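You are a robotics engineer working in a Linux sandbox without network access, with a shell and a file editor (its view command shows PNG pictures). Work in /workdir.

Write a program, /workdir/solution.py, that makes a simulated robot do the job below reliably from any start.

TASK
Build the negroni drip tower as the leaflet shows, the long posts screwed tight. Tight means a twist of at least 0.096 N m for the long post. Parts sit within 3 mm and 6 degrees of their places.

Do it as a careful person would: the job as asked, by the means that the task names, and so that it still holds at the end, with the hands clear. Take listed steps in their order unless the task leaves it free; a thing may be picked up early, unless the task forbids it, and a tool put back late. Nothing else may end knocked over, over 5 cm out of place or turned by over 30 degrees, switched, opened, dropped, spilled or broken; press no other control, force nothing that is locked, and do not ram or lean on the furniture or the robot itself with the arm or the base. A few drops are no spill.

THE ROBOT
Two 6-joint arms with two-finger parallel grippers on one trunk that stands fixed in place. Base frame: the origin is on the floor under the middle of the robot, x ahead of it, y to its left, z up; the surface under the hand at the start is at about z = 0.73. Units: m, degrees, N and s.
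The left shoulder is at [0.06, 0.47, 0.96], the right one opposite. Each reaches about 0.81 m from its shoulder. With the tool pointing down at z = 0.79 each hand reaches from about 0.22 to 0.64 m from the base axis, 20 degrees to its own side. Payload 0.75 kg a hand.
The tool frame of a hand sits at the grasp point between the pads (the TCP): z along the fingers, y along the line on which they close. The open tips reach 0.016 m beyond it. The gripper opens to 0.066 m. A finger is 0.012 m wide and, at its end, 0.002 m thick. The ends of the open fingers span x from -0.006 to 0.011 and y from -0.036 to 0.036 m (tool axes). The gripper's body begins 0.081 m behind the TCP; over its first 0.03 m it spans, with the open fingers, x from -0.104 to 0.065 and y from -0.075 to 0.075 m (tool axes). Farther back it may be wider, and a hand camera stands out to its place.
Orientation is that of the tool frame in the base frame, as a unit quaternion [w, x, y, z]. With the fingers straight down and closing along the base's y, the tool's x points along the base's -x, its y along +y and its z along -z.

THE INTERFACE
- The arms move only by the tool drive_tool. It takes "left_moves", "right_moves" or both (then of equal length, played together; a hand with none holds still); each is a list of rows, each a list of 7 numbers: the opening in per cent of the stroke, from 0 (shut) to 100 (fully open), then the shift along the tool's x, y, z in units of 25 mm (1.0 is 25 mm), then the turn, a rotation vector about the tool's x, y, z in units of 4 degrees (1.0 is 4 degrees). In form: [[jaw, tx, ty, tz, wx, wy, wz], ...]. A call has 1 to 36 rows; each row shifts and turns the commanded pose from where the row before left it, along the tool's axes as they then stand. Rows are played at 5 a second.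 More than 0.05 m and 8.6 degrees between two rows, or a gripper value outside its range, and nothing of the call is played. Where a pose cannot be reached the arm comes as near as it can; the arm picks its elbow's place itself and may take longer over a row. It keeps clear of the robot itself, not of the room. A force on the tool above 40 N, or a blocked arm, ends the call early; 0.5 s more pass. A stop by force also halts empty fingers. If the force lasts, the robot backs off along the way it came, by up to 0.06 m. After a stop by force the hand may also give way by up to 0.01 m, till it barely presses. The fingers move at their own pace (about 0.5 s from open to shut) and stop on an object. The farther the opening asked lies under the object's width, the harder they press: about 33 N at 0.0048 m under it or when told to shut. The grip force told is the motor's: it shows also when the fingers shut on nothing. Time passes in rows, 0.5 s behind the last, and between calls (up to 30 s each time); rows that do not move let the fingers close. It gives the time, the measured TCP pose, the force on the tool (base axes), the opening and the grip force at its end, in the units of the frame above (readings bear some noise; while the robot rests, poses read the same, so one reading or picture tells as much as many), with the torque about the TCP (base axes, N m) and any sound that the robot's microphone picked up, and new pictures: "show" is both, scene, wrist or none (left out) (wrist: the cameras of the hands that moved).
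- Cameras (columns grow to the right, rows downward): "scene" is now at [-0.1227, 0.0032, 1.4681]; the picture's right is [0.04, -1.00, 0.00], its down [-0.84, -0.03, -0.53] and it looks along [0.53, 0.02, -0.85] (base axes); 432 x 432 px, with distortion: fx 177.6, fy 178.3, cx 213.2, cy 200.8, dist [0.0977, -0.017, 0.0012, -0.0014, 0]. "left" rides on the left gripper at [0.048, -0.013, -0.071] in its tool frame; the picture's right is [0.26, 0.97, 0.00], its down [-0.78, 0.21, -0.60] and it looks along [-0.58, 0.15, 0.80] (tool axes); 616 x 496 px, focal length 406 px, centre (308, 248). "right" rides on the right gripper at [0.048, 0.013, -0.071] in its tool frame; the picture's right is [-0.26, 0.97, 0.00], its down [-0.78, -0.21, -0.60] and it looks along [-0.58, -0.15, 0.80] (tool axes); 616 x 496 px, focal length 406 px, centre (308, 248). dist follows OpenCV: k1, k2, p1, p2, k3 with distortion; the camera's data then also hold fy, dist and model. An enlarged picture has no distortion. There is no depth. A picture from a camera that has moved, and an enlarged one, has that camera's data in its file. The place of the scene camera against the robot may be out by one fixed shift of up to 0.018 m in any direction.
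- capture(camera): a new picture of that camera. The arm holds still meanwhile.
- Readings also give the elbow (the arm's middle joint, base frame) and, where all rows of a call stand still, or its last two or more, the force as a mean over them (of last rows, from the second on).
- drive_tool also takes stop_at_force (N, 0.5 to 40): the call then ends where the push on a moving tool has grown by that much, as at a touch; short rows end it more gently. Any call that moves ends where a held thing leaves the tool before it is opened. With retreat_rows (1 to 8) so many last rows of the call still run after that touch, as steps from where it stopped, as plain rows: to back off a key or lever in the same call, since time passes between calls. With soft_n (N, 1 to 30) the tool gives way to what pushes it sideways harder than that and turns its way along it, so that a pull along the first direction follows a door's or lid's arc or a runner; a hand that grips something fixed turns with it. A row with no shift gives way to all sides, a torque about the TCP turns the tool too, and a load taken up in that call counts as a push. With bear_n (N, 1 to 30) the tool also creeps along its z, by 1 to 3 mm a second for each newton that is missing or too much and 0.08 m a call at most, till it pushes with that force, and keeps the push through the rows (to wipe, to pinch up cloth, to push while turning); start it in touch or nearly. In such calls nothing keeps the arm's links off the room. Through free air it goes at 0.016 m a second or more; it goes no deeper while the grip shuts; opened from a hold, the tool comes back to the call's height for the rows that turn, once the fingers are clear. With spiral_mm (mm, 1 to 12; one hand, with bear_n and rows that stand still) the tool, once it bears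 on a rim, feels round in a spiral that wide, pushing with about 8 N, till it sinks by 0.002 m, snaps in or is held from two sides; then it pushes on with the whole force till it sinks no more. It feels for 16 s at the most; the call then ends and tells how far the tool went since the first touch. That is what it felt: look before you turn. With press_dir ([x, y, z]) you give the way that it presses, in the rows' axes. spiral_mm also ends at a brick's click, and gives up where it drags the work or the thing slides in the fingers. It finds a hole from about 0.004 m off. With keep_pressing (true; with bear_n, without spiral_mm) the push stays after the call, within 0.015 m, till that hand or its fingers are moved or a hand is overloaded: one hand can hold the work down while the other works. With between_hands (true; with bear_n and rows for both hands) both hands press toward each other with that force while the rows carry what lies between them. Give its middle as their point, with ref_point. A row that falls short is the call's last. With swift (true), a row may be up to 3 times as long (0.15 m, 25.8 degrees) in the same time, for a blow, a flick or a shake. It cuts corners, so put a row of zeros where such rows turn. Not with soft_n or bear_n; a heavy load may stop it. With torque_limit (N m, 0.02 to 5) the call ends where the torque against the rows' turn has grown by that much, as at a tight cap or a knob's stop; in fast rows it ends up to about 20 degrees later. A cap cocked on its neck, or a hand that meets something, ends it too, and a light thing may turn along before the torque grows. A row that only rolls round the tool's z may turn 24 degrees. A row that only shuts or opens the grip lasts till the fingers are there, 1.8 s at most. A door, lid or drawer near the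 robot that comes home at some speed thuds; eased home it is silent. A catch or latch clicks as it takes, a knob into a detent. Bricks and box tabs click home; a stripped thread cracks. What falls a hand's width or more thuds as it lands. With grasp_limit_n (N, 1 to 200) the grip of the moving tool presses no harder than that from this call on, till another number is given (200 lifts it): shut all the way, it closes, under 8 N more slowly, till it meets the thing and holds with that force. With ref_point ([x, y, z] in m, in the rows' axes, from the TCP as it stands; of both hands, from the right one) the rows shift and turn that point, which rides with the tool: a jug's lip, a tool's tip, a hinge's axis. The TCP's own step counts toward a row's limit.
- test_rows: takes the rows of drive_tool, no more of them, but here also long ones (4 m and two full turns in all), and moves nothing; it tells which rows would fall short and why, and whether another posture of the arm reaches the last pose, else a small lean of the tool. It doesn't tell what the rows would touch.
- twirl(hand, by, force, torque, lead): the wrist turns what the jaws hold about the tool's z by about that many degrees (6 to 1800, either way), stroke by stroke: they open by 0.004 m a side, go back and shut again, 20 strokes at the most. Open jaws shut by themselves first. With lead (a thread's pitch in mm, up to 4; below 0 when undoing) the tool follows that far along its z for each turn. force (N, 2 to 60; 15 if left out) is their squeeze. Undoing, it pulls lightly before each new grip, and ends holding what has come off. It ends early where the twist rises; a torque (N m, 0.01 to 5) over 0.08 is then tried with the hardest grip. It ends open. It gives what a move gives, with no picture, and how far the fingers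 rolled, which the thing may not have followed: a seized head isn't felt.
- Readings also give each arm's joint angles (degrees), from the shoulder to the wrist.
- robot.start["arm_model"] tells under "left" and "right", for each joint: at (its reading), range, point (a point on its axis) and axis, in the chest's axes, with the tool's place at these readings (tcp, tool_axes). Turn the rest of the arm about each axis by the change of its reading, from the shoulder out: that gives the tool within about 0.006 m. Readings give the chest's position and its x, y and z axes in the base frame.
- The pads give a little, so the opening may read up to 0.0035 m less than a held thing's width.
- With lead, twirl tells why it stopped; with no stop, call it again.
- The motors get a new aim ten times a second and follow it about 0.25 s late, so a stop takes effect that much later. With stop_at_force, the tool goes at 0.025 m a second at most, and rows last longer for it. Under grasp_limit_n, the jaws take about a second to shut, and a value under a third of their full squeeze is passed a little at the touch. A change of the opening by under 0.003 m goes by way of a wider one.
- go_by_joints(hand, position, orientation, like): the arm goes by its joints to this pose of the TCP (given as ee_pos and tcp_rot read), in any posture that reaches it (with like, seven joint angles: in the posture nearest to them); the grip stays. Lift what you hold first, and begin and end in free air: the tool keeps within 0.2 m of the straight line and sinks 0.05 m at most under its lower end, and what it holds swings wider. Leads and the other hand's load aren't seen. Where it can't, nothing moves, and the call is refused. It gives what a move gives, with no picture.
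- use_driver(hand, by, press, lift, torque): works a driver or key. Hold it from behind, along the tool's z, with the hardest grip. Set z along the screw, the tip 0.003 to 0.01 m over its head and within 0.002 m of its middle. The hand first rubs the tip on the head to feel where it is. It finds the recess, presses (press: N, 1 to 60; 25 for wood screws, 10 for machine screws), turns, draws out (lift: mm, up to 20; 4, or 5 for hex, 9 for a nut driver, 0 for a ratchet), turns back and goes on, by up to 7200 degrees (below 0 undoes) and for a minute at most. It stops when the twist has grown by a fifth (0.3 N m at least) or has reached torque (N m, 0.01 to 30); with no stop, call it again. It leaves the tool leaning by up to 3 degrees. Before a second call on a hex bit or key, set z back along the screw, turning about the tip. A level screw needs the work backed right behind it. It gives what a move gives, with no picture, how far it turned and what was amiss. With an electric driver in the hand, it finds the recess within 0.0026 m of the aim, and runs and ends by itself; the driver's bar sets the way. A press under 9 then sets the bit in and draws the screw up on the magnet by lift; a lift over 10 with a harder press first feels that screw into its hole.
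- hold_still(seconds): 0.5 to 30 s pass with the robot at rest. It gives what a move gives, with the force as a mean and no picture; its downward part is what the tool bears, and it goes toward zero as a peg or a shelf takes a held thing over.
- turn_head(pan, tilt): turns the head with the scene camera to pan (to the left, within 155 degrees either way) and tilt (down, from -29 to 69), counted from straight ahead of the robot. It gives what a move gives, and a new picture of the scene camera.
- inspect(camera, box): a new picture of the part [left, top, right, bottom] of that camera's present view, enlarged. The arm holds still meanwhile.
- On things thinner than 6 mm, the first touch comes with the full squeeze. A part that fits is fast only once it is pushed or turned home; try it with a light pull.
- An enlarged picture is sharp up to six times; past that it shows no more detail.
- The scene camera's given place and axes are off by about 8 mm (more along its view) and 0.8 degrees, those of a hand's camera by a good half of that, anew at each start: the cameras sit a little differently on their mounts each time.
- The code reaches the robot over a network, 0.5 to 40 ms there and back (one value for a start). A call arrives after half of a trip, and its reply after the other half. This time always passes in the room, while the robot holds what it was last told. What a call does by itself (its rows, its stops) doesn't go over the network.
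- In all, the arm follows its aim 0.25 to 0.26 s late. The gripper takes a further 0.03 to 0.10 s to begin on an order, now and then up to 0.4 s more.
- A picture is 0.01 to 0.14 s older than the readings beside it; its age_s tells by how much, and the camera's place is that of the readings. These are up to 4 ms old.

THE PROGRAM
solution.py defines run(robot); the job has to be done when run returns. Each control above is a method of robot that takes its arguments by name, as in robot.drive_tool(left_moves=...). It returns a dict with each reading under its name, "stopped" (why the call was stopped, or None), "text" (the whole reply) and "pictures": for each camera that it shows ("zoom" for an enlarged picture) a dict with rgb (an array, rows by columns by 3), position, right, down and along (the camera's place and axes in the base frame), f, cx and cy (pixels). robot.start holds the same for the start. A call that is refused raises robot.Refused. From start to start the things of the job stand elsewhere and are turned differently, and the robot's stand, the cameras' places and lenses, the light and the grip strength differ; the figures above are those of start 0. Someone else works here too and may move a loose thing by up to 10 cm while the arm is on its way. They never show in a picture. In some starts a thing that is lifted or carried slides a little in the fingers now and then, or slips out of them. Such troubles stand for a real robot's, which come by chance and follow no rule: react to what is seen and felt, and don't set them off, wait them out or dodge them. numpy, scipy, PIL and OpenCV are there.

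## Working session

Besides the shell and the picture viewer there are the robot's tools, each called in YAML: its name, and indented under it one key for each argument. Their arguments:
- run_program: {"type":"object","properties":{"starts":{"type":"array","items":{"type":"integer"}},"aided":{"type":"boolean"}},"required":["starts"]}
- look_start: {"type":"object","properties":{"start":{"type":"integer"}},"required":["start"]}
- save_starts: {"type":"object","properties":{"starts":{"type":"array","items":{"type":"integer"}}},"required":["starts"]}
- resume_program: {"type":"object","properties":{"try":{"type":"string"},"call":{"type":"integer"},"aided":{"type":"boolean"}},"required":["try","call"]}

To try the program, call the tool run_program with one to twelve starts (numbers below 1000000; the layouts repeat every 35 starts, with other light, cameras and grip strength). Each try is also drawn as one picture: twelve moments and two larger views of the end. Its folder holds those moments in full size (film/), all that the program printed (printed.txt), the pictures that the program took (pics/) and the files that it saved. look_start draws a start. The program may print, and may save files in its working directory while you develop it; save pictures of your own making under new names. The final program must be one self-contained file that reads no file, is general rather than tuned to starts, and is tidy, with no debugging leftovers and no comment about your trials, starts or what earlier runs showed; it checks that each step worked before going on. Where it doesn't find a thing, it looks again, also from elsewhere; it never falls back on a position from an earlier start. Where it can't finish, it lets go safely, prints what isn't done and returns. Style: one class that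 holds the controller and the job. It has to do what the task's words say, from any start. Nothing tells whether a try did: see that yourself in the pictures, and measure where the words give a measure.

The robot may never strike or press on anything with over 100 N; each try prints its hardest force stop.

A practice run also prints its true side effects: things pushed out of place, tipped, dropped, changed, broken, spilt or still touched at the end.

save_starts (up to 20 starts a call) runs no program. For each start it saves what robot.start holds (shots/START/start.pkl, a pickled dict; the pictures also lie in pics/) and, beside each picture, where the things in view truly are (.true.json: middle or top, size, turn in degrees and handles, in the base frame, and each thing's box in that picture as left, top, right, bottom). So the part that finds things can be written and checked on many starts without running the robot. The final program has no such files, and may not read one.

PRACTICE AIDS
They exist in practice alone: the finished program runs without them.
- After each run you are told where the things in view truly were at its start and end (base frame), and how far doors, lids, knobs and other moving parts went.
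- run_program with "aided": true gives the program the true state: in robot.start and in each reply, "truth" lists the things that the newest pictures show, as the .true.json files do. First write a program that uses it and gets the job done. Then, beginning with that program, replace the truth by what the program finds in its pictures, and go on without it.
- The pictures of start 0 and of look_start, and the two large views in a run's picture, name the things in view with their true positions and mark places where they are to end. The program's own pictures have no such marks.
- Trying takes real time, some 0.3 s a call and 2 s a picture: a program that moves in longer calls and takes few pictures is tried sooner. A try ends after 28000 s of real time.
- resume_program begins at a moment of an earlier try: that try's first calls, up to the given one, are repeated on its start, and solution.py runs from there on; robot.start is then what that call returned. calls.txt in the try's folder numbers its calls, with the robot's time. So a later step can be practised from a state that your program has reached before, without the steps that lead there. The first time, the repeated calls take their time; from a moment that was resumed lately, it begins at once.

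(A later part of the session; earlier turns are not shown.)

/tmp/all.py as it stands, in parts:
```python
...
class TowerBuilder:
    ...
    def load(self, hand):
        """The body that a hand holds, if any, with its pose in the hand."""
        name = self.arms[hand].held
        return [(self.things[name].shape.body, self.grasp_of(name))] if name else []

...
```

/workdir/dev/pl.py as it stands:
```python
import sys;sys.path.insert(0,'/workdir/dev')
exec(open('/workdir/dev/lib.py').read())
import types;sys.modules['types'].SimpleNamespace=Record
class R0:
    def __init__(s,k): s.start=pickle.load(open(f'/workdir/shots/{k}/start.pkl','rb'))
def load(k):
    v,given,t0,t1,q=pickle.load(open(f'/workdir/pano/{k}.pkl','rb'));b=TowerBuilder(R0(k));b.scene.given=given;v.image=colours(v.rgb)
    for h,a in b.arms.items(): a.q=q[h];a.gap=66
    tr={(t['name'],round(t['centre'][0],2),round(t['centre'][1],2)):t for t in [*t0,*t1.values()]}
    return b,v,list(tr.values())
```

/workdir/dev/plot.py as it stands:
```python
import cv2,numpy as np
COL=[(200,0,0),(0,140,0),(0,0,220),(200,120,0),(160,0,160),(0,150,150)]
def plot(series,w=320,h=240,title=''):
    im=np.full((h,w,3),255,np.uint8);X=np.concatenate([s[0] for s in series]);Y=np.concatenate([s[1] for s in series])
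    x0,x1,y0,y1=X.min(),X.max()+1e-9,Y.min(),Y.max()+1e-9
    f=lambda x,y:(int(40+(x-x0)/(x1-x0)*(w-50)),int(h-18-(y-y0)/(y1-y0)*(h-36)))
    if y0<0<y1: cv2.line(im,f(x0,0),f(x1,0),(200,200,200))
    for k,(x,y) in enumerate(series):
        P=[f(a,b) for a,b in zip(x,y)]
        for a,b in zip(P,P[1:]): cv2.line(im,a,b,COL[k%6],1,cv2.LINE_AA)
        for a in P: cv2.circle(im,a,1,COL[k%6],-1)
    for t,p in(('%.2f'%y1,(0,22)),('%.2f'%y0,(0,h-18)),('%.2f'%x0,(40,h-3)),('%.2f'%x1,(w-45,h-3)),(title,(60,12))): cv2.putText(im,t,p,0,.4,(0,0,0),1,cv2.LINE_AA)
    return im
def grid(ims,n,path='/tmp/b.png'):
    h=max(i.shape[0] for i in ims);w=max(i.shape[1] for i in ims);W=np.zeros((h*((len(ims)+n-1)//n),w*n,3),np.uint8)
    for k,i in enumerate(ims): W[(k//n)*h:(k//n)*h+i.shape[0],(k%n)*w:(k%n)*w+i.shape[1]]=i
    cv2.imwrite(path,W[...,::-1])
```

```bash
cd /workdir && cat src/f_plans.py src/g_job.py src/z_run.py
```

```text
    # ------------------------------------------------------------ planning ahead

    def seat_of(self, name):
        """A part's goal in the tower. The valve's knob has to face the label, and the shelves lie along the base."""
        x, z, depth = SEATS[name]
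        yaws = [90 * self.label_side] if name == "valve" else range(0, 360, 15 if self.things[name].shape.round else 180)
        return Record(parent="base", depth=depth,
                      frames=[self.where("base") @ shift(x, 0, z) @ turn(2, yaw * DEG) for yaw in yaws])

    def waiting(self):
        """The parts that are not in the tower yet, in the leaflet's order."""
        return [name for name in SEATS if self.things[name].parent != "base"]

    def cost_later(self, name, start):
        """How hard a part's step will be from this pose, with the tower at its site and built up to that step."""
        state, waiting = self.saved(), self.waiting()
        if self.site is not None:
            self.put("base", self.site, np.zeros(6))
        for earlier in waiting[:waiting.index(name)]:
            self.put(earlier, shift(SEATS[earlier][0], 0, SEATS[earlier][1]), np.zeros(6), "base")
        plan = self.plan_move(name, start, self.seat_of(name))
        self.restore(state)
        return plan.cost if plan else np.inf

    def over_post(self, hand, base, x):
        """The tool pose at which a hand grips the long post at x from above, at the start of a stroke."""
        q = self.joints_at(hand, shift(*apply(base, (x, 0, SCREWED_HOME + 115))) @ turn(1, np.pi))
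        return self.locate_tool(hand, np.append(q[:5], -SIDE[hand] * STROKE / 2))[0]

    def screwing_hand(self, base, x):
        """How awkward it is to screw in the post at x, and the better hand for it."""
        options = []
        for hand in SIDE:
            tool = self.over_post(hand, base, x)
            if norm((tool[:3, 3] - apply(base, (x, 0, 0)))[:2]) < 1:
                options.append((self.strain(hand, tool @ turn(2, STROKE / 2), LIFT)[0], hand))
        return min(options, default=(np.inf, None))

    def swept_by(self, start, end):
        """The room that the base takes up on a straight way between two poses."""
        outline = SHAPES["base"].body.points * (1, 1, 8)
        return hull(np.vstack([apply(start, outline), apply(end, outline)]))

    def clouds(self, names):
        return {name: surround([cloud(apply(self.where(name), self.things[name].shape.points))]) for name in names}

    def in_the_way(self, site, clouds):
        """Those of the things that would come too near the base on its way to a site, or there."""
        base = self.where("base")
        bodies = self.swept_by(base, base), self.swept_by(base, site), self.swept_by(site, site)
        gaps = {name: [body_gaps(body, np.eye(4), around)[0] for body in bodies] for name, around in clouds.items()}
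        return [name for name, (now, on_the_way, there) in gaps.items()
                if on_the_way < min(now - 1, 11) or there < min(14, now + 14 * (norm(site - base).max() > 1))]

    def choose_site(self):
        """Chooses where to drag the base, so that the arms reach all of the tower and few parts have to make room."""
        base, options = self.where("base"), []
        fixed = [name for name in self.known() if name in (*FIXTURES, *SHELVES, *RACKED)]
        fixed, loose = self.clouds(fixed), self.clouds(self.known(but=["base", *fixed]))
        for x, y in [base[:2, 3], *itertools.product(range(260, 530, 14), range(-200, 220, 14))]:
            site = pose(base[:3, :3], (x, y, base[2, 3]))
            cost = sum(self.screwing_hand(site, hole)[0] for hole in (-SPAN, SPAN))
            if cost < np.inf and self.over_table(apply(site, SHAPES["base"].body.points)).min() > 6:
                if not self.in_the_way(site, fixed):
                    cost += sum((max(0, from_shoulder(hand, site[:3, 3])[0] - 540) / 45) ** 2 for hand in SIDE)
                    options.append((cost + 1.2 * len(self.in_the_way(site, loose)) + (norm(site - base).max() > 1), site))
        best, tried = (np.inf, None), []
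        for cost, self.site in sorted(options, key=lambda option: option[0]):
            if cost < best[0] and len(tried) < 25 and all(norm(self.site - other).max() > 18 for other in tried):
                tried.append(self.site)
                for name in ("pale shelf", "dark shelf", *RACKED):
                    if cost < best[0]:
                        cost += min(self.cost_later(name, self.where(name)), 25) / (1 if name in SHELVES else 3)
                best = min(best, (cost, self.site), key=lambda option: option[0])
        self.site = best[1]
        if self.site is None:
            raise Failure("there is no place for the tower within reach")

    def free_spots(self, name):
        """Places on the table where a part could wait, the handiest first."""
        form, base = self.things[name].shape, self.where("base")
        site = base if self.site is None else self.site
        bodies = [(self.things[other].shape.body, inverse(self.where(other))) for other in self.known(but=[name])]
        bodies.append((self.swept_by(base, site), np.eye(4)))
        spots = np.array(list(itertools.product(range(240, 660, 12), range(-640, 600, 12), [TABLE])))
        probes = spots[:, None] + UP * np.array([8, 22, 45, 75])[:, None]
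        room = np.min([(apply(back, probes) @ body.planes[:, :3].T + body.planes[:, 3]).max(2).min(1)
                       for body, back in bodies], axis=0) - norm(form.points[:, :2]).max()
        reaches = [from_shoulder(hand, spots)[0] for hand in SIDE if from_shoulder(hand, self.where(name)[:3, 3])[0] < 770]
        costs = (np.min([np.square((reach - 430) / 90) for reach in reaches or [0 * room]], axis=0)
                 + np.square(np.maximum(45 - room, 0) / 18) + np.square(np.maximum(200 - norm(spots - site[:3, 3]), 0) / 60)
                 + np.square(np.maximum(110 - self.over_table(spots), 0) / 45))
        chosen = []
        for k in np.argsort(costs):
            if room[k] > 14 and len(chosen) < 24 and all(norm(spots[k] - spots[other]) > 55 for other in chosen):
                if self.over_table(spots[k]) > form.radius + 15:
                    chosen.append(k)
        return spots[chosen]

    def plan_relocation(self, name):
        """The cost and the goal of the best move to a spot from which the part's own step is possible."""
        form, now = self.things[name].shape, self.where(name)
        upright = tilt_of(now) < 15 * DEG
        best = np.inf, None
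        for tilt in [0] if upright else [0, *(tilt for tilt in leanings(form.pieces[0].profile) if tilt < 2.2)]:
            any_yaw = form.round and tilt == 0 and name != "valve"
            for count, spot in enumerate(self.free_spots(name)):
                if best[0] < 6 + 2 * count:
                    return best
                frames = [shift(*spot) @ resting(form, tilt, yaw * DEG) for yaw in range(0, 360, 15)]
                if not self.plan_move(name, now, Record(parent=None, depth=0, frames=frames)):
                    continue
                for choice in [frames] if any_yaw else [[frame] for frame in frames[::3]]:
                    goal = Record(parent=None, depth=0, frames=choice)
                    plan = self.plan_move(name, now, goal)
                    if plan and plan.cost < best[0]:
                        best = min(best, (plan.cost + self.cost_later(name, choice[0]), goal), key=lambda option: option[0])
        return best

    def resting_on(self, name):
        """The waiting parts that stand on this one."""
        bottoms = {other: apply(self.where(other), self.things[other].shape.points)[:, 2].min() for other in self.waiting()}
        return [other for other, bottom in bottoms.items()
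                if bottom > bottoms[name] + 7 and self.nearness(other, self.where(other), [name]) < 3.5]

    # ------------------------------------------------------------ the job

    def place(self, name, goal):
        """Sets a held thing into its goal and lets go of it. Gives the view after that."""
        hand = self.things[name].parent
        seat = self.hover(name, goal)
        for attempt in range(9):
            aside = 1.2 * (attempt > 1) * np.array([np.cos(2.4 * attempt), np.sin(2.4 * attempt)])
            if self.lower(name, goal, seat, aside) < (3 if goal.parent else 4):
                if not goal.parent:
                    seat[:2, 3] = self.where(name)[:2, 3]
                self.release(hand, goal.parent, seat)
                return self.hand_view(hand)
            self.slide(hand, shift(z=goal.depth + 16 - self.height_over(name, goal, seat)) @ self.where(hand), free=False)
        raise Failure(f"the {name} does not go into its place")

    def set_aside(self, name, goal):
        """Sets a held thing on the table and makes sure how it lies."""
        view = self.place(name, goal)
        self.doubt(name, [1 * DEG, 1 * DEG, 4 * DEG, 2, 2, 0.3])
        if (self.study(view, [name])[name] or 0.0) < 0.7 or tilt_of(self.where(name)) > 15 * DEG:
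            self.examine(name)
        if self.things[name].lost:
            self.miss(name)

    def relocate(self, name, worth=np.inf):
        """Moves a part to a free spot, if that and its step from there cost less than this. Gives whether it did."""
        for other in self.resting_on(name):
            self.relocate(other)
        cost, goal = self.plan_relocation(name)
        if cost >= worth:
            return False
        plan = self.plan_move(name, self.where(name), goal)
        self.pick(name, plan.hand, plan.grasp)
        self.set_aside(name, goal)
        return True

    def free_up(self, name):
        """Moves away the nearest loose neighbour that can be moved. Gives whether there was one."""
        loose = [other for other in self.waiting() if other not in (name, *SHELVES, *RACKED)]
        gaps = {other: self.nearness(name, self.where(name), [other]) for other in loose}
        return any(self.relocate(other) for other in sorted(loose, key=gaps.get) if gaps[other] < 70)

    def plan_hook(self):
        """The hand, and its tool pose against the base's position, that drags the base to its site most easily."""
        base, best = self.where("base"), (np.inf, None, None)
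        for hand in SIDE:
            around = self.surroundings(hand, but=["base"], parked=True)
            bearing = from_shoulder(hand, base[:3, 3])[1]
            for lean, swing, roll in itertools.product((0, 10, 20, 30, 38, 45), (0, -15, 15, -30, 30), (0, 90, -90, 180)):
                if lean <= (45, 10, 25)[abs(roll) // 90] and (lean or not swing) and (abs(roll) != 90 or not lean):
                    hook = (turn(2, bearing + swing * DEG) @ shift(z=RECESS + 5 * np.sin(lean * DEG))
                            @ turn(1, np.pi - lean * DEG) @ turn(2, roll * DEG) @ shift(-PAD_X, 0, -PAD_TIP))
                    stops = [self.strain(hand, shift(*between(base, self.site, part)[:3, 3]) @ hook, LIFT)
                             for part in np.linspace(0, 1, 5)]
                    cost = (lean / 28) ** 2 + sum(strain for strain, _ in stops) / 3
                    if cost < best[0]:
                        cost += sum(self.crowding(hand, readings, 52, around) for _, readings in stops) / 3
                        best = min(best, (cost, hand, hook), key=lambda option: option[0])
        if best[1] is None:
            raise Failure("the base cannot be dragged")
        return best[1:]

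    def drag(self):
        """Spreads the fingers in the base's recess and pulls the base to its site."""
        hand, hook = self.plan_hook()
        arm = self.arms[hand]

        def tool(height):
            return shift(*self.where("base")[:3, 3] + height * UP) @ hook

        self.park(OTHER[hand])
        arm.jaw = 40
        self.travel(hand, self.joints_at(hand, tool(45)))
        self.look_before(hand, "base")
        self.slide(hand, tool(12), pace=6)
        self.settle(hand, tool(11), tolerance=1.2)
        aim = tool(-3)
        self.slide(hand, aim, pace=3, free=False)
        self.set_jaw(hand, OPEN)
        start, share = self.where(hand)[:3, 3], 1.0
        way = self.site[:3, 3] - self.where("base")[:3, 3]
        for _ in range(4 if arm.gap < 60 else 0):
            rest = (start + way - self.where(hand)[:3, 3]) * (1, 1, 0)
            if norm(rest) > 4:
                aim, last = shift(*share * rest) @ aim, aim
                self.follow(hand, self.line(hand, last, aim, 8), free=False)
                share = 0.8
        self.follow(hand, [arm.q], free=False)
        moved = (self.where(hand)[:3, 3] - start) * (1, 1, 0)
        self.put("base", shift(*moved) @ self.where("base"), [0, 0, 6 * DEG, 4, 4, 0])
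        self.set_jaw(hand, 40)
        self.slide(hand, shift(z=55) @ self.where(hand), free=False)
        view = self.look_at(self.where("base")[None, :3, 3], lambda way: way[2], "base", (260, 320))
        if (self.observe(view, ["base"])["base"] or 0.0) < 0.42:
            self.miss("base")

    def bring_base(self):
        """Brings the base to where both arms can work on it, moving aside what is in its way."""
        self.choose_site()
        for _ in range(3):
            if norm(self.site[:3, 3] - self.where("base")[:3, 3]) > 12:
                for name in self.in_the_way(self.site, self.clouds(self.waiting())):
                    if not (self.relocate(name) or self.free_up(name) and self.relocate(name)):
                        raise Failure(f"the {name} cannot be moved out of the base's way")
                self.drag()
        self.site = self.where("base")

    def look_ahead(self, names):
        """Moves those of the parts that the growing tower would put out of reach. Gives those still awkward."""
        awkward = []
        for name in [name for name in self.waiting() if name in names]:
            cost = self.cost_later(name, self.where(name))
            if cost > AWKWARD and name not in (*SHELVES, *RACKED) and not self.relocate(name, worth=cost - 6):
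                awkward += [name] * (cost == np.inf)
        return awkward

    def misfit(self, name):
        """How far a part is from its seat; 1 is as much as will do."""
        x, z, _ = SEATS[name]
        error = inverse(self.where("base") @ shift(x, 0, z)) @ self.where(name)
        yaw = (wrap(yaw_of(error) - 90 * DEG * self.label_side) if name == "valve"
               else 0 if self.things[name].shape.round else wrap(yaw_of(error), np.pi))
        loose = 3 if self.things[name].kind == "long post" else 1
        return max(norm(error[:2, 3]) / 2.5, abs(error[2, 3]) / 2.5 / loose, tilt_of(error) / (4 * DEG) / loose,
                   abs(yaw) / (4 * DEG))

    def check_seat(self, name, view):
        """Makes sure that a part sits in its seat, with a second look where the first leaves a doubt."""
        thing, seat = self.things[name], self.things[name].frame
        for second in (False, True):
            if second:
                facing = self.where(name)[:3, 0] * (name == "valve")
                view = self.look_at(apply(self.where(name), thing.shape.inside[:12]),
                                    lambda way: 0.3 * way @ facing - abs(way[2] - 0.7), name)
            spin = 4 * DEG if name == "valve" else 0
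            self.put(name, seat, [1.5 * DEG, 1.5 * DEG, spin, 0.8, 0.8, 2.0], "base")
            seen = (self.check_tower(view)[name] or 0.0) >= 0.42
            if seen and self.misfit(name) < 1:
                break
        if not seen:
            self.miss(name)
        if self.misfit(name) >= 1 and thing.reseated < 2:
            thing.reseated += 1
            self.put(name, self.where(name), [1 * DEG, 1 * DEG, spin, 1, 1, 1])
        else:
            self.put(name, seat, [0.3 * DEG, 0.3 * DEG, spin / 2, 0.4, 0.4, 0.2], "base")

    def install(self, name):
        """Takes a part to its seat, after moving what hinders that."""
        for other in self.resting_on(name):
            self.relocate(other)
        for _ in range(4):
            plan = self.plan_move(name, self.where(name), self.seat_of(name))
            if plan:
                self.pick(name, plan.hand, plan.grasp)
                return self.check_seat(name, self.place(name, self.seat_of(name)))
            if not self.relocate(name) and not self.free_up(name):
                break
        raise Failure(f"there is no way to bring the {name} to its place")

    def roll(self, hand, angle):
        """Turns the wrist, clockwise seen from above and sinking a little. Gives the twist that it then bears."""
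        arm = self.arms[hand]
        angles = np.linspace(0, angle, int(abs(angle) / (23 * DEG)) + 2)[1:]
        self.drive(hand, [shift(z=-0.4 * part) @ arm.command @ turn(2, part) for part in angles])
        return -arm.torque @ arm.read[:3, 2]

    def twist_post(self, hand):
        """Turns a gripped post till the stroke ends or the pads slip. Gives the twist at which they slip."""
        while (rest := STROKE / 2 - SIDE[hand] * self.arms[hand].q[5]) > 8 * DEG:
            if self.roll(hand, min(rest, 45 * DEG)) > 0.1:
                twists = [self.roll(hand, 3 * DEG) for _ in range(5)]
                if np.mean(twists) > 0.11:
                    return np.mean(twists[1:] + [self.roll(hand, 2 * DEG) for _ in range(2)])
        return 0.0

    def screw_in(self, name):
        """Turns a long post home in strokes, till the pads slip on it with well over the twist asked for."""
        x = SEATS[name][0]
        hand = self.screwing_hand(self.where("base"), x)[1]
        if hand is None:
            raise Failure(f"the {name} is out of reach")
        arm, squeeze = self.arms[hand], 20.0

        def height_left():
            self.doubt(name, [0.4 * DEG, 0.4 * DEG, 0, 0.2, 0.2, 1.5], pivot=(x, 0, RECESS))
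            self.doubt("base", [0, 0, 1 * DEG, 1, 1, 0])
            self.check_tower(self.hand_view(hand))
            return self.grasp_of(name)[2, 3] - SCREWED_HOME

        self.park(OTHER[hand])
        arm.jaw = 38
        self.travel(hand, self.joints_at(hand, self.over_post(hand, self.where("base"), x) @ shift(z=-BACK)))
        for count in range(15):
            height_left()
            tool = self.over_post(hand, self.where("base"), x)
            if count == 0:
                self.slide(hand, tool, pace=8)
            self.settle(hand, tool, tolerance=0.9, tries=3)
            arm.jaw = 0
            self.drive(hand, [arm.command] * 3, grasp_limit_n=squeeze)
            if arm.gap < 14:
                self.miss(name)
            twist = self.twist_post(hand)
            arm.jaw = 38
            self.drive(hand, [arm.command] * 2, grasp_limit_n=200)
            if twist > TIGHT and height_left() < 2.5:
                self.put(name, shift(x, 0, SCREWED_HOME), [0.1 * DEG, 0.1 * DEG, 0, 0.15, 0.15, 0.15], "base")
                self.things[name].tight = True
                self.slide(hand, self.where(hand) @ shift(z=-BACK), free=False)
                return
            if 0 < twist <= TIGHT or count > 8:
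                squeeze += 4
            self.roll(hand, -SIDE[hand] * arm.q[5] - STROKE / 2)
        raise Failure(f"the {name} does not get tight")

    def undone(self):
        return [name for name in SEATS if self.things[name].parent != "base"
                or self.things[name].kind == "long post" and not self.things[name].tight]

    def work(self):
        """Takes stock, and does all that is still to do."""
        self.survey()
        if self.label_side is None:
            self.find_label()
        for name in self.waiting():
            if self.misfit(name) < 1:
                self.put(name, inverse(self.where("base")) @ self.where(name), np.zeros(6), "base")
                self.doubt(name, [0.3 * DEG, 0.3 * DEG, 0, 0.4, 0.4, 0.4])
        if len(self.waiting()) == len(SEATS):
            self.bring_base()
        self.site, awkward = self.where("base"), self.waiting()
        while self.undone():
            name = self.undone()[0]
            awkward = self.look_ahead(awkward)
            if name in self.waiting():
                self.install(name)
            else:
                self.screw_in(name)

    def put_down(self, name):
        """Sets a held thing down on the table, upright if it can be."""
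        form, hand = self.things[name].shape, self.things[name].parent
        around, grasp = self.surroundings(hand), inverse(self.grasp_of(name))
        for tilt in [0, *(leanings(form.pieces[0].profile) if form.round else ())]:
            for spot in self.free_spots(name):
                frames = [shift(*spot) @ resting(form, tilt, yaw * DEG) for yaw in range(0, 360, 15)]
                goal = Record(parent=None, depth=0, frames=frames)
                if self.plan_place(hand, name, grasp, goal, around)[0] < 30:
                    return self.set_aside(name, goal)
        raise Failure(f"there is no place to put the {name} down")

    def withdraw(self):
        """After a trouble: sees what the hands still hold, sets it down and gets them clear."""
        self.take(self.robot.hold_still(seconds=0.5))
        for hand, arm in self.arms.items():
            if arm.held and arm.gap < self.things[arm.held].shape.grip[0] - 6:
                self.lose(arm.held)
                arm.held = None
            if np.abs(arm.q - PARKED).max() > 4 * DEG:
                self.renew_command(hand)
                if not arm.held:
                    arm.jaw = min(arm.gap + 12, OPEN) if arm.gap < arm.jaw + 3 else min(arm.gap + 16, OPEN)
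                    self.drive(hand, [arm.command] * 3, grasp_limit_n=200)
                tool = self.where(hand)
                away = shift(z=LIFT) @ tool if arm.held else tool @ shift(z=-BACK)
                if self.gaps(hand, arm.q, arm.gap, self.surroundings(hand), self.load(hand)).min() < 10:
                    self.slide(hand, away, pace=7, free=False)
            if arm.held:
                self.put_down(arm.held)
            self.park(hand)

    def build(self):
        """Does the job, taking stock anew after each trouble."""
        trouble = None
        for _ in range(MOST_TROUBLES):
            try:
                if trouble:
                    self.withdraw()
                self.work()
                self.withdraw()
                print("The tower is built.")
                return
            except (Failure, self.robot.Refused) as error:
                trouble = error
        try:
            self.withdraw()
        except (Failure, self.robot.Refused) as error:
            print("The hands are not clear:", error)
        print(f"Not done: {', '.join(self.undone())} ({trouble})")


def run(robot):
    TowerBuilder(robot).build()
```

```bash
cd /workdir && cat dev/hooks.py dev/j1.py dev/vl.py dev/ed.py dev/lg.sh; ls dev runs pano
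```

```text
# ======== dev hooks
import pickle,time,traceback,os
cv2.setNumThreads(1);MOST_TROUBLES=4
np.set_printoptions(precision=2,suppress=True,linewidth=220)
KIND={'tower base':'base','copper funnel':'funnel','infusion chamber':'chamber','peel basket':'basket','drip spreader':'spreader','drip valve':'valve','reservoir lid':'lid'}
LOG=open('log.txt','w')
def say(*a):
    print(*a,file=LOG,flush=True)
class Spy:
    def __init__(s,r):
        s.r=r;s.start=r.start;s.Refused=r.Refused;s.n=0;s.last=r.start;s.truth=[];s.note(r.start);s.pics=0
    def note(s,rep):
        for t in rep.get('truth') or ():
            t=dict(t,kind=KIND.get(t['name'],t['name']),c=1e3*np.array(t['centre']),n=s.n)
            twin=t['kind'] in('finial','long post','short post')
            old=[o for o in s.truth if o['kind']==t['kind']]
            if twin and len(old)==2: old=[min(old,key=lambda o:(o['n']==s.n,norm(o['c']-t['c'])>3,o['n'],norm(o['c']-t['c'])))]
            elif twin: old=[o for o in old if norm(o['c']-t['c'])<3]
            s.truth=[o for o in s.truth if not any(o is x for x in old)]+[t]
    def __getattr__(s,k):
        f=getattr(s.r,k)
        def g(**kw):
            rep=f(**kw);s.n+=1;s.last=rep;s.pics+=bool(rep.get('pictures'))
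            extra=[l for l in rep['text'].split('\n') if not l.startswith(('left_','right_','chest','head','time_s'))]
            if rep.get('stopped') or any(w in ' '.join(extra) for w in('sound','heard','short','thud','crack')): say('  CALL',s.n,k,'|',rep.get('stopped'),'|',' | '.join(extra)[:400])
            s.note(rep)
            return rep
        return g
def draw(b,view,names,gamma=.7,zoom=1):
    im=cv2.resize((255*(view.rgb/255.)**gamma).astype(np.uint8),None,fx=zoom,fy=zoom,interpolation=cv2.INTER_CUBIC)
    for n in names:
        o=b.outline(view,n)
        if len(o.points)==0: continue
        for u,bd in zip(b.trace(view,o).pixels,o.looks): cv2.circle(im,tuple(((u+.5)*zoom*16-8).astype(int)),11,[(0,255,255),(255,0,255),(255,255,0)][bd],-1,cv2.LINE_AA,4)
    return im
def calstr(b):
    return '\n'.join(f"{h} off {b.mean[a.offsets]/DEG} stand {b.mean[a.stand[:2]]/DEG} {b.mean[a.stand[3:]]} mount {b.mean[a.mount[:3]]/DEG} {b.mean[a.mount[3:]]}" for h,a in b.arms.items())+f"\nscene {b.mean[b.scene.mount[:3]]/DEG} {b.mean[b.scene.mount[3:]]}"
def ps(T): return f"[{T[0,3]:.1f} {T[1,3]:.1f} {T[2,3]:.1f} y{yaw_of(T)/DEG:.0f} t{tilt_of(T)/DEG:.1f}]"
def middle(b,n):
    f=b.things[n].shape;return apply(b.where(n),f.centre*(0,0,1) if f.round else f.centre)
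def versus(b,n):
    c=middle(b,n);ts=[t for t in b.robot.truth if t['kind']==b.things[n].kind]
    if not ts: return f'{n} {ps(b.where(n))}'
    t=min(ts,key=lambda t:norm(t['c']-c));y=f" dyaw{wrap(yaw_of(b.where(n))-t['yaw']*DEG,np.pi)/DEG:.1f}" if n=='valve' or not b.things[n].shape.round else ''
    return f"{n} {np.round(c).astype(int)} err{np.round(c-t['c']).astype(int)} t{tilt_of(b.where(n))/DEG:.0f}/{t['tilt']}{y}"+(' (old)' if t['n']<b.robot.n-1 else '')+(' LOST' if b.things[n].lost else '')
def snapshot(b,tag):
    os.makedirs('st',exist_ok=True)
    d={k:v for k,v in b.__dict__.items() if k not in('robot','things')}
    d['things']={n:Record(**{k:v for k,v in t.__dict__.items() if k!='shape'}) for n,t in b.things.items()}
    pickle.dump(d,open(f'st/{b.robot.n:04d}_{tag}.pkl','wb'))
def reload(b,path):
    import glob;path=glob.glob('/workdir/runs/'+path)[0];b.robot.n=int(os.path.basename(path)[:4])
    d=pickle.load(open(path,'rb'));b.__dict__.update(d)
    for t in b.things.values(): t.shape=SHAPES[t.kind]
class Dev(TowerBuilder):
    def observe(s,view,names,*a,**k):
        old={n:s.where(n) for n in names}
        r=super().observe(view,names,*a,**k);seen=[n for n in r if r[n] is not None]
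        if seen:
            say('  see',s.robot.n,view.camera,' '.join(f"{n.replace(' ','')[:10]}:{r[n]:.2f}/{norm(s.where(n)[:3,3]-old[n][:3,3]):.1f}" for n in seen))
        return r
    def follow(s,hand,path,free=True):
        super().follow(hand,path,free);a=s.arms[hand];T=links(hand,path[-1])[-1]
        say('  go',s.robot.n,hand[0],len(path),'q',np.round(path[-1]/DEG).astype(int),'err',a.read[:3,3]-T[:3,3],'%.2f'%(norm(rotation_between(a.read,T))/DEG),'F',a.force,'gap %.1f'%a.gap)
    def keep(s,view,tag=''):
        os.makedirs('vw',exist_ok=True);m,c,t=s.saved()
        pickle.dump((Record(camera=view.camera,png=cv2.imencode('.jpg',view.rgb[...,::-1],[1,97,cv2.IMWRITE_JPEG_SAMPLING_FACTOR,0x111111])[1],jpg=True,f=view.f,centre=view.centre),m,c.astype(np.float32),{n:Record(**{k:v for k,v in x.__dict__.items() if k!='shape'}) for n,x in t.items()},s.arms,s.scene,s.table_rays),open(f'vw/{s.robot.n:04d}{tag}.pkl','wb'))
    def drive(s,hand,commands,**k):
        if getattr(Dev,'pending',None): s.keep_after()
        return super().drive(hand,commands,**k)
    def keep_after(s):
        n,Dev.pending=Dev.pending,None;m,c,t=s.saved()
        pickle.dump((m,{n:Record(**{k:v for k,v in x.__dict__.items() if k!='shape'}) for n,x in t.items()}),open(f'vw/after{n:04d}.pkl','wb'))
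    def hand_view(s,hand):
        v=super().hand_view(hand);s.keep(v);Dev.pending=s.robot.n;return v
    def panorama(s):
        v=super().panorama();s.keep(v,'_pano');Dev.pending=s.robot.n;return v
    def roll(s,hand,angle):
        r=super().roll(hand,angle);say('  go roll %.0f twist %.3f sq %.0f'%(angle/DEG,r,s.arms[hand].squeeze));return r
def traced(name,snap=False):
    f=getattr(TowerBuilder,name)
    def g(s,*a,**k):
        if snap: snapshot(s,name)
        t=time.process_time();args=[x for x in a if isinstance(x,(str,int,float))];ind='' if snap else '  '
        if snap: say(f'{name}{args} call {s.robot.n} t={s.robot.last.get("time_s")} cpu={t:.0f}')
        try: r=f(s,*a,**k)
        except (Failure,s.robot.Refused) as e:
            if not getattr(e,'told',0): say(f'!! call {s.robot.n} {name}{args}',type(e).__name__,e,[x.name for x in traceback.extract_tb(e.__traceback__) if x.name!='g']);e.told=1
            raise
        if name=='pick': say('  held',a[1],'tilt',round(180-tilt_of(a[2])/DEG),'gap %.1f'%s.arms[a[1]].gap)
        elif name=='examine': say('  ex',s.robot.n,versus(s,a[0]))
        elif name=='check_seat': say('  seat',s.robot.n,versus(s,a[0]))
        elif name=='drag': say('  dragged',versus(s,'base'),'site',ps(s.site))
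        elif name=='choose_site': say('  site',ps(s.where('base')),ps(s.site))
        elif name=='find_label': say('  label',s.label_side,versus(s,'base'));say(calstr(s))
        elif name=='misfit':
            if .7<r<5: say('  misfit',a[0],'%.2f'%r,ps(inverse(s.where('base')@shift(SEATS[a[0]][0],0,SEATS[a[0]][1]))@s.where(a[0])))
        elif name=='check_grip':
            if r: say('  slid',s.robot.n,a[1],ps(inverse(s.grasp_of(a[1]))))
        elif name=='twist_post':
            if r: say('  twist %.3f'%r,ps(s.where('base')))
        elif name=='lower': say('  lower',s.robot.n,a[0],'%.1f'%r)
        elif name=='find_all': say('  find_all',s.robot.n,'missing',s.missing())
        return r
    setattr(Dev,name,g)
for _n in 'work withdraw relocate drag install screw_in put_down scan'.split(): traced(_n,True)
for _n in 'twist_post check_grip lower pick examine check_seat choose_site find_label misfit find_all'.split(): traced(_n)

def photo(b,tag,point,half=36):
    p=b.robot.capture(camera='scene')['pictures']['scene'];v=b.view_of('scene',p);u=project(v,b.locate_camera('scene')[0],np.array(point,float))
    u=np.clip(u,half,431-half).astype(int);z=b.robot.inspect(camera='scene',box=[int(x) for x in (*(u-half),*(u+half))])['pictures']['zoom']
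    cv2.imwrite(f'{tag}.png',z['rgb'][...,::-1]);return b.view_of('scene',z)
def finish(b,t0):
    snapshot(b,'end');say(calstr(b));say('END calls',b.robot.n,'pics',b.robot.pics,'cpu %.0f'%time.process_time(),'wall %.0f'%(time.time()-t0),'undone',b.undone())
    photo(b,'tower',b.where('base')[:3,3]+(0,0,150),62)
    B=[t for t in b.robot.truth if t['kind']=='base']
    if B:
        F=shift(*B[0]['c']-(0,0,13))@turn(2,B[0]['yaw']*DEG);out=[]
        for t in b.robot.truth:
            ns=[n for n in SEATS if b.things[n].kind==t['kind']]
            if ns:
                e=min((apply(inverse(F),t['c'])-(SEATS[n][0],0,SCREWED_HOME*(t['kind']=='long post') or SEATS[n][1])-b.things[n].shape.centre*(0,0,1) for n in ns),key=norm)
                y=wrap((t['yaw']-B[0]['yaw']-90*(t['kind']=='valve'))*DEG,np.pi)/DEG if t['kind'] in('valve',*SHELVES) else 0
                if norm(e)>1.6 or t['tilt']>1 or abs(y)>1.5: out.append(f"{t['kind']}{np.round(e).astype(int)} t{t['tilt']} y{y:.0f}"+'(old)'*(t['n']<b.robot.n-2))
        say('OFF',out)
def run(robot):
    b=Dev(Spy(robot));t0=time.time()
    try: b.build()
    except Exception: say(traceback.format_exc());print(traceback.format_exc()[-400:])
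    finish(b,t0)
import sys;sys.path.insert(0,'/workdir/dev')
exec(open('/workdir/dev/lib.py').read())
class R0:
    def __init__(s): s.start=pickle.load(open('/workdir/shots/0/start.pkl','rb'))
def vload(pat,after=False):
    f=sorted(glob.glob('/workdir/runs/'+pat))[0];v,m,c,t,arms,scene,to=pickle.load(open(f,'rb'))
    b=TowerBuilder(R0());v.rgb=cv2.imdecode(v.png,1);v.rgb=v.rgb[...,::-1].copy() if getattr(v,'jpg',0) else v.rgb;c=c.astype(float);v.image=colours(v.rgb)
    for x in t.values(): x.shape=SHAPES[x.kind]
    b.restore((m,c,t));b.arms=arms;b.scene=scene
    b.table_rays=to;b.label_side=-1
    if after:
        m,t=pickle.load(open(os.path.dirname(f)+'/after'+os.path.basename(f)[:4]+'.pkl','rb'))
        for x in t.values(): x.shape=SHAPES[x.kind]
        b.restore((m,c,t))
    return b,v
import os
def ps(T): return f"[{T[0,3]:.1f} {T[1,3]:.1f} {T[2,3]:.1f} y{yaw_of(T)/DEG:.0f} t{tilt_of(T)/DEG:.1f}]"
def crop(b,v,im,name,half=130,zoom=1):
    u=project(v,b.locate_camera(v.camera)[0],apply(b.where(name),b.things[name].shape.centre))*zoom
    return cv2.getRectSubPix(im,(2*half,2*half),tuple(map(float,u)))
def sload(pat):
    f=sorted(glob.glob('/workdir/runs/'+pat))[0];b=TowerBuilder(R0());b.__dict__.update(pickle.load(open(f,'rb')))
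    for t in b.things.values(): t.shape=SHAPES[t.kind]
    for a in b.arms.values():
        if len(a.stand)==3: a.stand=np.r_[b.new_state([0,0,0]),a.stand]
    return b
def who(b,hand,q,jaw,n=None,load=()):
    R=[];B=b.bodies(hand,q,jaw);B+=[(body,B[2][1]@f) for body,f in load]
    for k,(body,frame) in enumerate(B):
        x,_,z=apply(frame,body.points).T
        R.append((round((z-TABLE).min()),k,'table'));R.append((round(np.maximum(z-PLATE_TOP,x-PLATE_FRONT).min()),k,'plate'))
        for m,c in b.clouds([m for m in b.known(but=[n]) if b.things[m].parent!=hand]).items(): R.append((round(body_gaps(body,frame,c)[0]),k,m))
    return sorted(R)[:2]
def best_grasps(b,n,top=4):
    R=[]
    for hand in SIDE:
        ar=b.surroundings(hand,but=[n],parked=True)
        for cost,key,g in b.grasps(n):
            T=b.where(n)@g;qs=[b.joints_at(hand,F) for F in (T,shift(z=LIFT)@T,T@shift(z=-BACK))];room=min(joint_room(q) for q in qs)/DEG
            if room>-6 and abs(qs[0][3])<1.3 and T[2,2]<-.2 and abs(T[2,1])<.35:
                G=[b.gaps(hand,q,b.opening_for(n),ar).min() for q in qs];R.append((min(room+2,min(G)-4),round(room,1),hand,key,np.round(qs[0]/DEG),np.round(G),qs[int(np.argmin(G))]))
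    for r in sorted(R,key=lambda r:-r[0])[:top]: print('  ',*r[1:-1],who(b,r[2],r[-1],b.opening_for(n),n))
def sub(f,a,b,n=1):
    f=f if '/' in f else __import__('glob').glob(f'/workdir/src/{f}_*.py')[0]
    s=open(f).read();assert s.count(a)>=1,(f,a);assert n==0 or s.count(a)==1,('many',f,a);open(f,'w').write(s.replace(a,b))
def cut(f,a,b,new):
    "replace from the start of a up to (not including) b"
    f=f if '/' in f else __import__('glob').glob(f'/workdir/src/{f}_*.py')[0]
    s=open(f).read();i=s.index(a);j=s.index(b,i+1) if b else len(s);open(f,'w').write(s[:i]+new+s[j:])
#!/bin/bash
grep -v "^  go\|^  see" /workdir/runs/$1*/log.txt | cut -c1-${2:-170}
dev:
c1.py
c2.py
c3.py
cal1.py
cal2.py
cal2b.py
cal3.py
cal4.py
e1.py
e2.py
e3.py
e4.py
ed.py
fake.py
fing.py
fr1.py
fr2.py
fr3.py
grip2.py
hooks.py
j1.py
kin.py
lg.sh
lib.py
lint.py
mk.sh
ov.py
p1.py
p2.py
p3.py
pl.py
plot.py
pnp0.py
prof.py
s1.py
s2.py
s3.py
s4.py
s5.py
sheet.py
show3.py
show4.py
t1.py
t2.py
t3.py
t4.py
v1.py
v2.py
v3.py
v4.py
v5.py
v6.py
vis.py
vl.py
x1.py
x10.py
x11.py
x2.py
x3.py
x4.py
x5.py
x6.py
x7.py
x8.py
x9.py

pano:
0.pkl
0.png
1.pkl
1.png
10.pkl
10.png
11.pkl
11.png
12.pkl
12.png
13.pkl
13.png
14.pkl
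14.png
15.pkl
15.png
16.pkl
16.png
17.pkl
17.png
18.pkl
18.png
19.pkl
19.png
2.pkl
2.png
3.pkl
3.png
4.pkl
4.png
5.pkl
5.png
6.pkl
6.png
7.pkl
7.png
8.pkl
8.png
9.pkl
9.png
f0.pkl
f1.pkl
f10.pkl
f11.pkl
f12.pkl
f13.pkl
f14.pkl
f15.pkl
f16.pkl
f17.pkl
f18.pkl
f19.pkl
f2.pkl
f3.pkl
f4.pkl
f5.pkl
f6.pkl
f7.pkl
f8.pkl
f9.pkl

runs:
002_start1
003_start0
004_start0
006_start0
007_start0
008_start0
009_start0
010_start0
011_start0
012_start0
013_start0
014_start0
018_start9
019_start0
019_start1
019_start14
019_start15
019_start17
019_start19
019_start8
019_start9
020_start0
021_start15
022_start0
022_start5
023_start12
023_start3
023_start5
023_start7
```

```bash
cd /workdir && cat dev/lib.py dev/p2.py dev/s2.py; ls runs/022_start0/st runs/022_start5/st; python3 - <<'E'
import pickle
s=pickle.load(open('/workdir/shots/0/start.pkl','rb'))
for j in s['arm_model']['left']['joints'] if 'joints' in s['arm_model']['left'] else s['arm_model']['left'].items(): print(j)
E
```

```text
import glob,pickle,sys,time,json
for _f in sorted(glob.glob('/workdir/src/[a-z]_*.py')): pass
exec(compile(''.join(open(f).read() for f in sorted(glob.glob('/workdir/src/[a-y]_*.py'))),'/tmp/all.py','exec'))
open('/tmp/all.py','w').write(''.join(open(f).read() for f in sorted(glob.glob('/workdir/src/[a-y]_*.py'))))
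from plot import grid,plot
np.set_printoptions(precision=2,suppress=True,linewidth=220)
KIND={'tower base':'base','copper funnel':'funnel','infusion chamber':'chamber','peel basket':'basket','drip spreader':'spreader','drip valve':'valve','reservoir lid':'lid'}
def truthposes(truth):
    out={};n={}
    for t in truth:
        k=KIND.get(t['name'],t['name'])
        if k not in SHAPES: continue
        name=k
        if k in('long post','short post','finial'): n[k]=n.get(k,0)+1;name=f'{k} {n[k]}'
        T=shift(t['centre'][0]*1e3,t['centre'][1]*1e3,t['foot_top_z'][0]*1e3)@turn(2,t['yaw']*DEG)
        if k=='valve': T=T@turn(2,-np.pi/2)@shift(-5.5)
        out[name]=T
    return out
def draw(b,view,names,gamma=.7,zoom=1):
    im=cv2.resize((255*(view.rgb/255.)**gamma).astype(np.uint8),None,fx=zoom,fy=zoom,interpolation=cv2.INTER_CUBIC)
    for n in names:
        o=b.outline(view,n)
        if len(o.points)==0: continue
        for u,bd in zip(b.trace(view,o).pixels,o.looks): cv2.circle(im,tuple(((u+.5)*zoom*16-8).astype(int)),13,[(0,255,255),(255,0,255),(255,255,0)][bd],-1,cv2.LINE_AA,4)
    return im
def calstr(b):
    return '\n'.join(f"{h} off {b.mean[a.offsets]/DEG} stand {b.mean[a.stand[:2]]/DEG} {b.mean[a.stand[3:]]} mount {b.mean[a.mount[:3]]/DEG} {b.mean[a.mount[3:]]}" for h,a in b.arms.items())+f"\nscene {b.mean[b.scene.mount[:3]]/DEG} {b.mean[b.scene.mount[3:]]}"
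exec(open('/workdir/dev/pl.py').read())
def ps(T): return f"[{T[0,3]:.0f} {T[1,3]:.0f} y{yaw_of(T)/DEG:.0f} t{tilt_of(T)/DEG:.0f}]"
for k in map(int,sys.argv[1:]):
    b,v,tr=load(k);st,to=pickle.load(open(f'/workdir/pano/f{k}.pkl','rb'))
    for n,t in st[2].items(): t.shape=SHAPES[t.kind]
    b.restore(st);b.table_rays=np.c_[(to-v.centre)/v.f,np.ones(len(to))] if to.shape[1]==2 else to;b.label_side=-1;t=time.time()
    for a in b.arms.values(): a.q=PARKED
    try: b.choose_site()
    except Failure as e: print(k,e);continue
    way=b.in_the_way(b.site,b.clouds(b.known(but=['base'])));t1=time.time()-t
    c={n:b.cost_later(n,b.where(n)) for n in b.waiting() if not b.things[n].lost}
    print(k,'%.0fs %.0fs'%(t1,time.time()-t),ps(b.where('base')),'->',ps(b.site),'screw',[(round(b.screwing_hand(b.site,x)[0],1),b.screwing_hand(b.site,x)[1][0]) for x in(-SPAN,SPAN)],'way',way,{n:round(float(x)) if x<99 else 'X' for n,x in c.items() if x>8},flush=True)
    for n in [n for n in c if c[n]>15 or n in way]:
        t=time.time();cost,goal=b.plan_relocation(n);print(k,'   ',n,ps(b.where(n)),'%.0f'%c[n],'->','%.0f'%cost,goal and ps(goal.frames[0]),'%.0fs'%(time.time()-t),flush=True)
exec(open('/workdir/dev/pl.py').read())
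for k in map(int,sys.argv[1:]):
    b,v,tr=load(k);t=time.time();b.sort_colours(v);b.find_all(v);dt=time.time()-t
    C=lambda n:apply(b.where(n),b.things[n].shape.centre*(0,0,1) if b.things[n].shape.round else b.things[n].shape.centre)
    pairs=[]
    for x in tr:
        kd=KIND.get(x['name'],x['name']);ns=[n for n in b.known() if b.things[n].kind==kd]
        if ns: n=min(ns,key=lambda n:norm(C(n)-1e3*np.array(x['centre'])));pairs.append((n,C(n),1e3*np.array(x['centre']),x))
    A=np.array([np.r_[p[1][:2],1] for p in pairs]);B=np.array([p[2][:2] for p in pairs]);w=np.ones(len(A))
    for _ in range(9): M=np.linalg.lstsq(A*w[:,None],B*w[:,None],rcond=None)[0];e=norm(A@M-B);w=1/(1+e/2)
    bad=[f"{p[0]}:{d:.0f}mm t{tilt_of(b.where(p[0]))/DEG:.0f}/{p[3]['tilt']}" for p,d in zip(pairs,e) if d>4 or abs(tilt_of(b.where(p[0]))/DEG-p[3]['tilt'])>6]
    print(k,'%.0fs'%dt,'LOST',[n for n in b.things if b.things[n].lost],'BAD',bad,'low',{n:round(float(t.score),2) for n,t in b.things.items() if getattr(t,'score',1)<.5},flush=True)
    cv2.imwrite(f'/tmp/f{k}.png',draw(b,v,b.known())[...,::-1]);pickle.dump((b.saved(),b.table_rays),open(f'/workdir/pano/f{k}.pkl','wb'))
runs/022_start0/st:
0000_work.pkl
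0064_scan.pkl
0072_relocate.pkl
0092_relocate.pkl
0108_drag.pkl
0126_install.pkl
0126_relocate.pkl
0152_relocate.pkl
0152_screw_in.pkl
0200_withdraw.pkl
0206_work.pkl
0217_relocate.pkl
0217_scan.pkl
0217_screw_in.pkl
0235_withdraw.pkl
0241_work.pkl
0252_relocate.pkl
0252_scan.pkl
0252_screw_in.pkl
0270_withdraw.pkl
0276_work.pkl
0287_relocate.pkl
0287_scan.pkl
0287_screw_in.pkl
0321_install.pkl
0321_relocate.pkl
0321_withdraw.pkl
0326_work.pkl
0337_install.pkl
0337_relocate.pkl
0337_scan.pkl
0359_relocate.pkl
0359_screw_in.pkl
0408_install.pkl
0408_relocate.pkl
0435_install.pkl
0435_relocate.pkl
0461_install.pkl
0461_relocate.pkl
0485_install.pkl
0485_relocate.pkl
0513_install.pkl
0513_relocate.pkl
0535_install.pkl
0535_relocate.pkl
0578_install.pkl
0578_relocate.pkl
0631_install.pkl
0631_relocate.pkl
0657_install.pkl
0657_relocate.pkl
0681_install.pkl
0681_relocate.pkl
0681_withdraw.pkl
0686_work.pkl
0697_install.pkl
0697_relocate.pkl
0697_scan.pkl
0697_withdraw.pkl
0698_work.pkl
0709_install.pkl
0709_relocate.pkl
0709_scan.pkl
0709_withdraw.pkl
0710_work.pkl
0721_install.pkl
0721_relocate.pkl
0721_scan.pkl
0721_withdraw.pkl
0722_work.pkl
0733_install.pkl
0733_relocate.pkl
0733_scan.pkl
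0733_withdraw.pkl
0734_work.pkl
0745_install.pkl
0745_relocate.pkl
0745_scan.pkl
0745_withdraw.pkl
0746_work.pkl
0757_install.pkl
0757_relocate.pkl
0757_scan.pkl
0757_withdraw.pkl
0758_work.pkl
0769_install.pkl
0769_relocate.pkl
0769_scan.pkl
0769_withdraw.pkl
0770_work.pkl
0781_install.pkl
0781_relocate.pkl
0781_scan.pkl
0781_withdraw.pkl
0782_work.pkl
0793_install.pkl
0793_relocate.pkl
0793_scan.pkl
0793_withdraw.pkl
0794_end.pkl

runs/022_start5/st:
0000_work.pkl
0064_scan.pkl
0074_relocate.pkl
0091_relocate.pkl
0111_relocate.pkl
0129_drag.pkl
0145_install.pkl
0166_screw_in.pkl
0234_install.pkl
0272_screw_in.pkl
0312_withdraw.pkl
0318_work.pkl
0335_scan.pkl
0335_screw_in.pkl
0358_install.pkl
0404_install.pkl
0450_install.pkl
0477_install.pkl
0506_withdraw.pkl
0510_work.pkl
0529_install.pkl
0529_scan.pkl
0626_withdraw.pkl
0628_put_down.pkl
0638_work.pkl
0651_install.pkl
0651_scan.pkl
0743_withdraw.pkl
0745_put_down.pkl
0755_work.pkl
0768_install.pkl
0768_scan.pkl
0866_withdraw.pkl
0868_put_down.pkl
0878_work.pkl
0891_install.pkl
0891_scan.pkl
0991_withdraw.pkl
0993_put_down.pkl
1003_work.pkl
1016_install.pkl
1016_scan.pkl
1117_withdraw.pkl
1119_put_down.pkl
1129_work.pkl
1142_install.pkl
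1142_scan.pkl
1244_withdraw.pkl
1246_put_down.pkl
1256_work.pkl
1269_install.pkl
1269_scan.pkl
1372_withdraw.pkl
1374_put_down.pkl
1384_work.pkl
1397_install.pkl
1397_scan.pkl
1497_withdraw.pkl
1499_put_down.pkl
1509_work.pkl
1522_install.pkl
1522_scan.pkl
1623_withdraw.pkl
1625_put_down.pkl
1635_work.pkl
1648_install.pkl
1648_scan.pkl
1739_withdraw.pkl
1741_put_down.pkl
1751_work.pkl
1762_install.pkl
1762_scan.pkl
1868_withdraw.pkl
1870_put_down.pkl
1880_work.pkl
1893_install.pkl
1893_scan.pkl
1994_withdraw.pkl
1996_put_down.pkl
2006_end.pkl
('at', [40.21, 5.71, 0.0, 82.86, 0.01, 92.33, 40.02])
('range', [[-175.0, 175.0], [-104.0, 70.0], [0.0, 0.0], [2.0, 178.0], [-175.0, 175.0], [-105.0, 126.0], [-175.0, 175.0]])
('point', [[0.06, 0.47, -0.048], [0.06, 0.47, 0.0], [0.06, 0.47, 0.0], [0.128, 0.4125, 0.2926], [0.2807, 0.2834, 0.2976], [0.3571, 0.2189, 0.3001], [0.3558, 0.2199, 0.1953]])
('axis', [[0.0, 0.0, -1.0], [0.6456, 0.7637, 0.0], [0.0, 0.0, 0.0], [0.6456, 0.7637, 0.0], [-0.7635, 0.6454, -0.025], [0.6456, 0.7637, -0.0002], [0.0122, -0.0101, 0.9999]])
('slides', [False, False, False, False, False, False, False])
('tcp', [0.3547, 0.2209, 0.1004])
('tool_axes', [[-0.9999, 0.0024, 0.0114], [0.0025, 0.9999, 0.01], [-0.0114, 0.0101, -0.9999]])
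```

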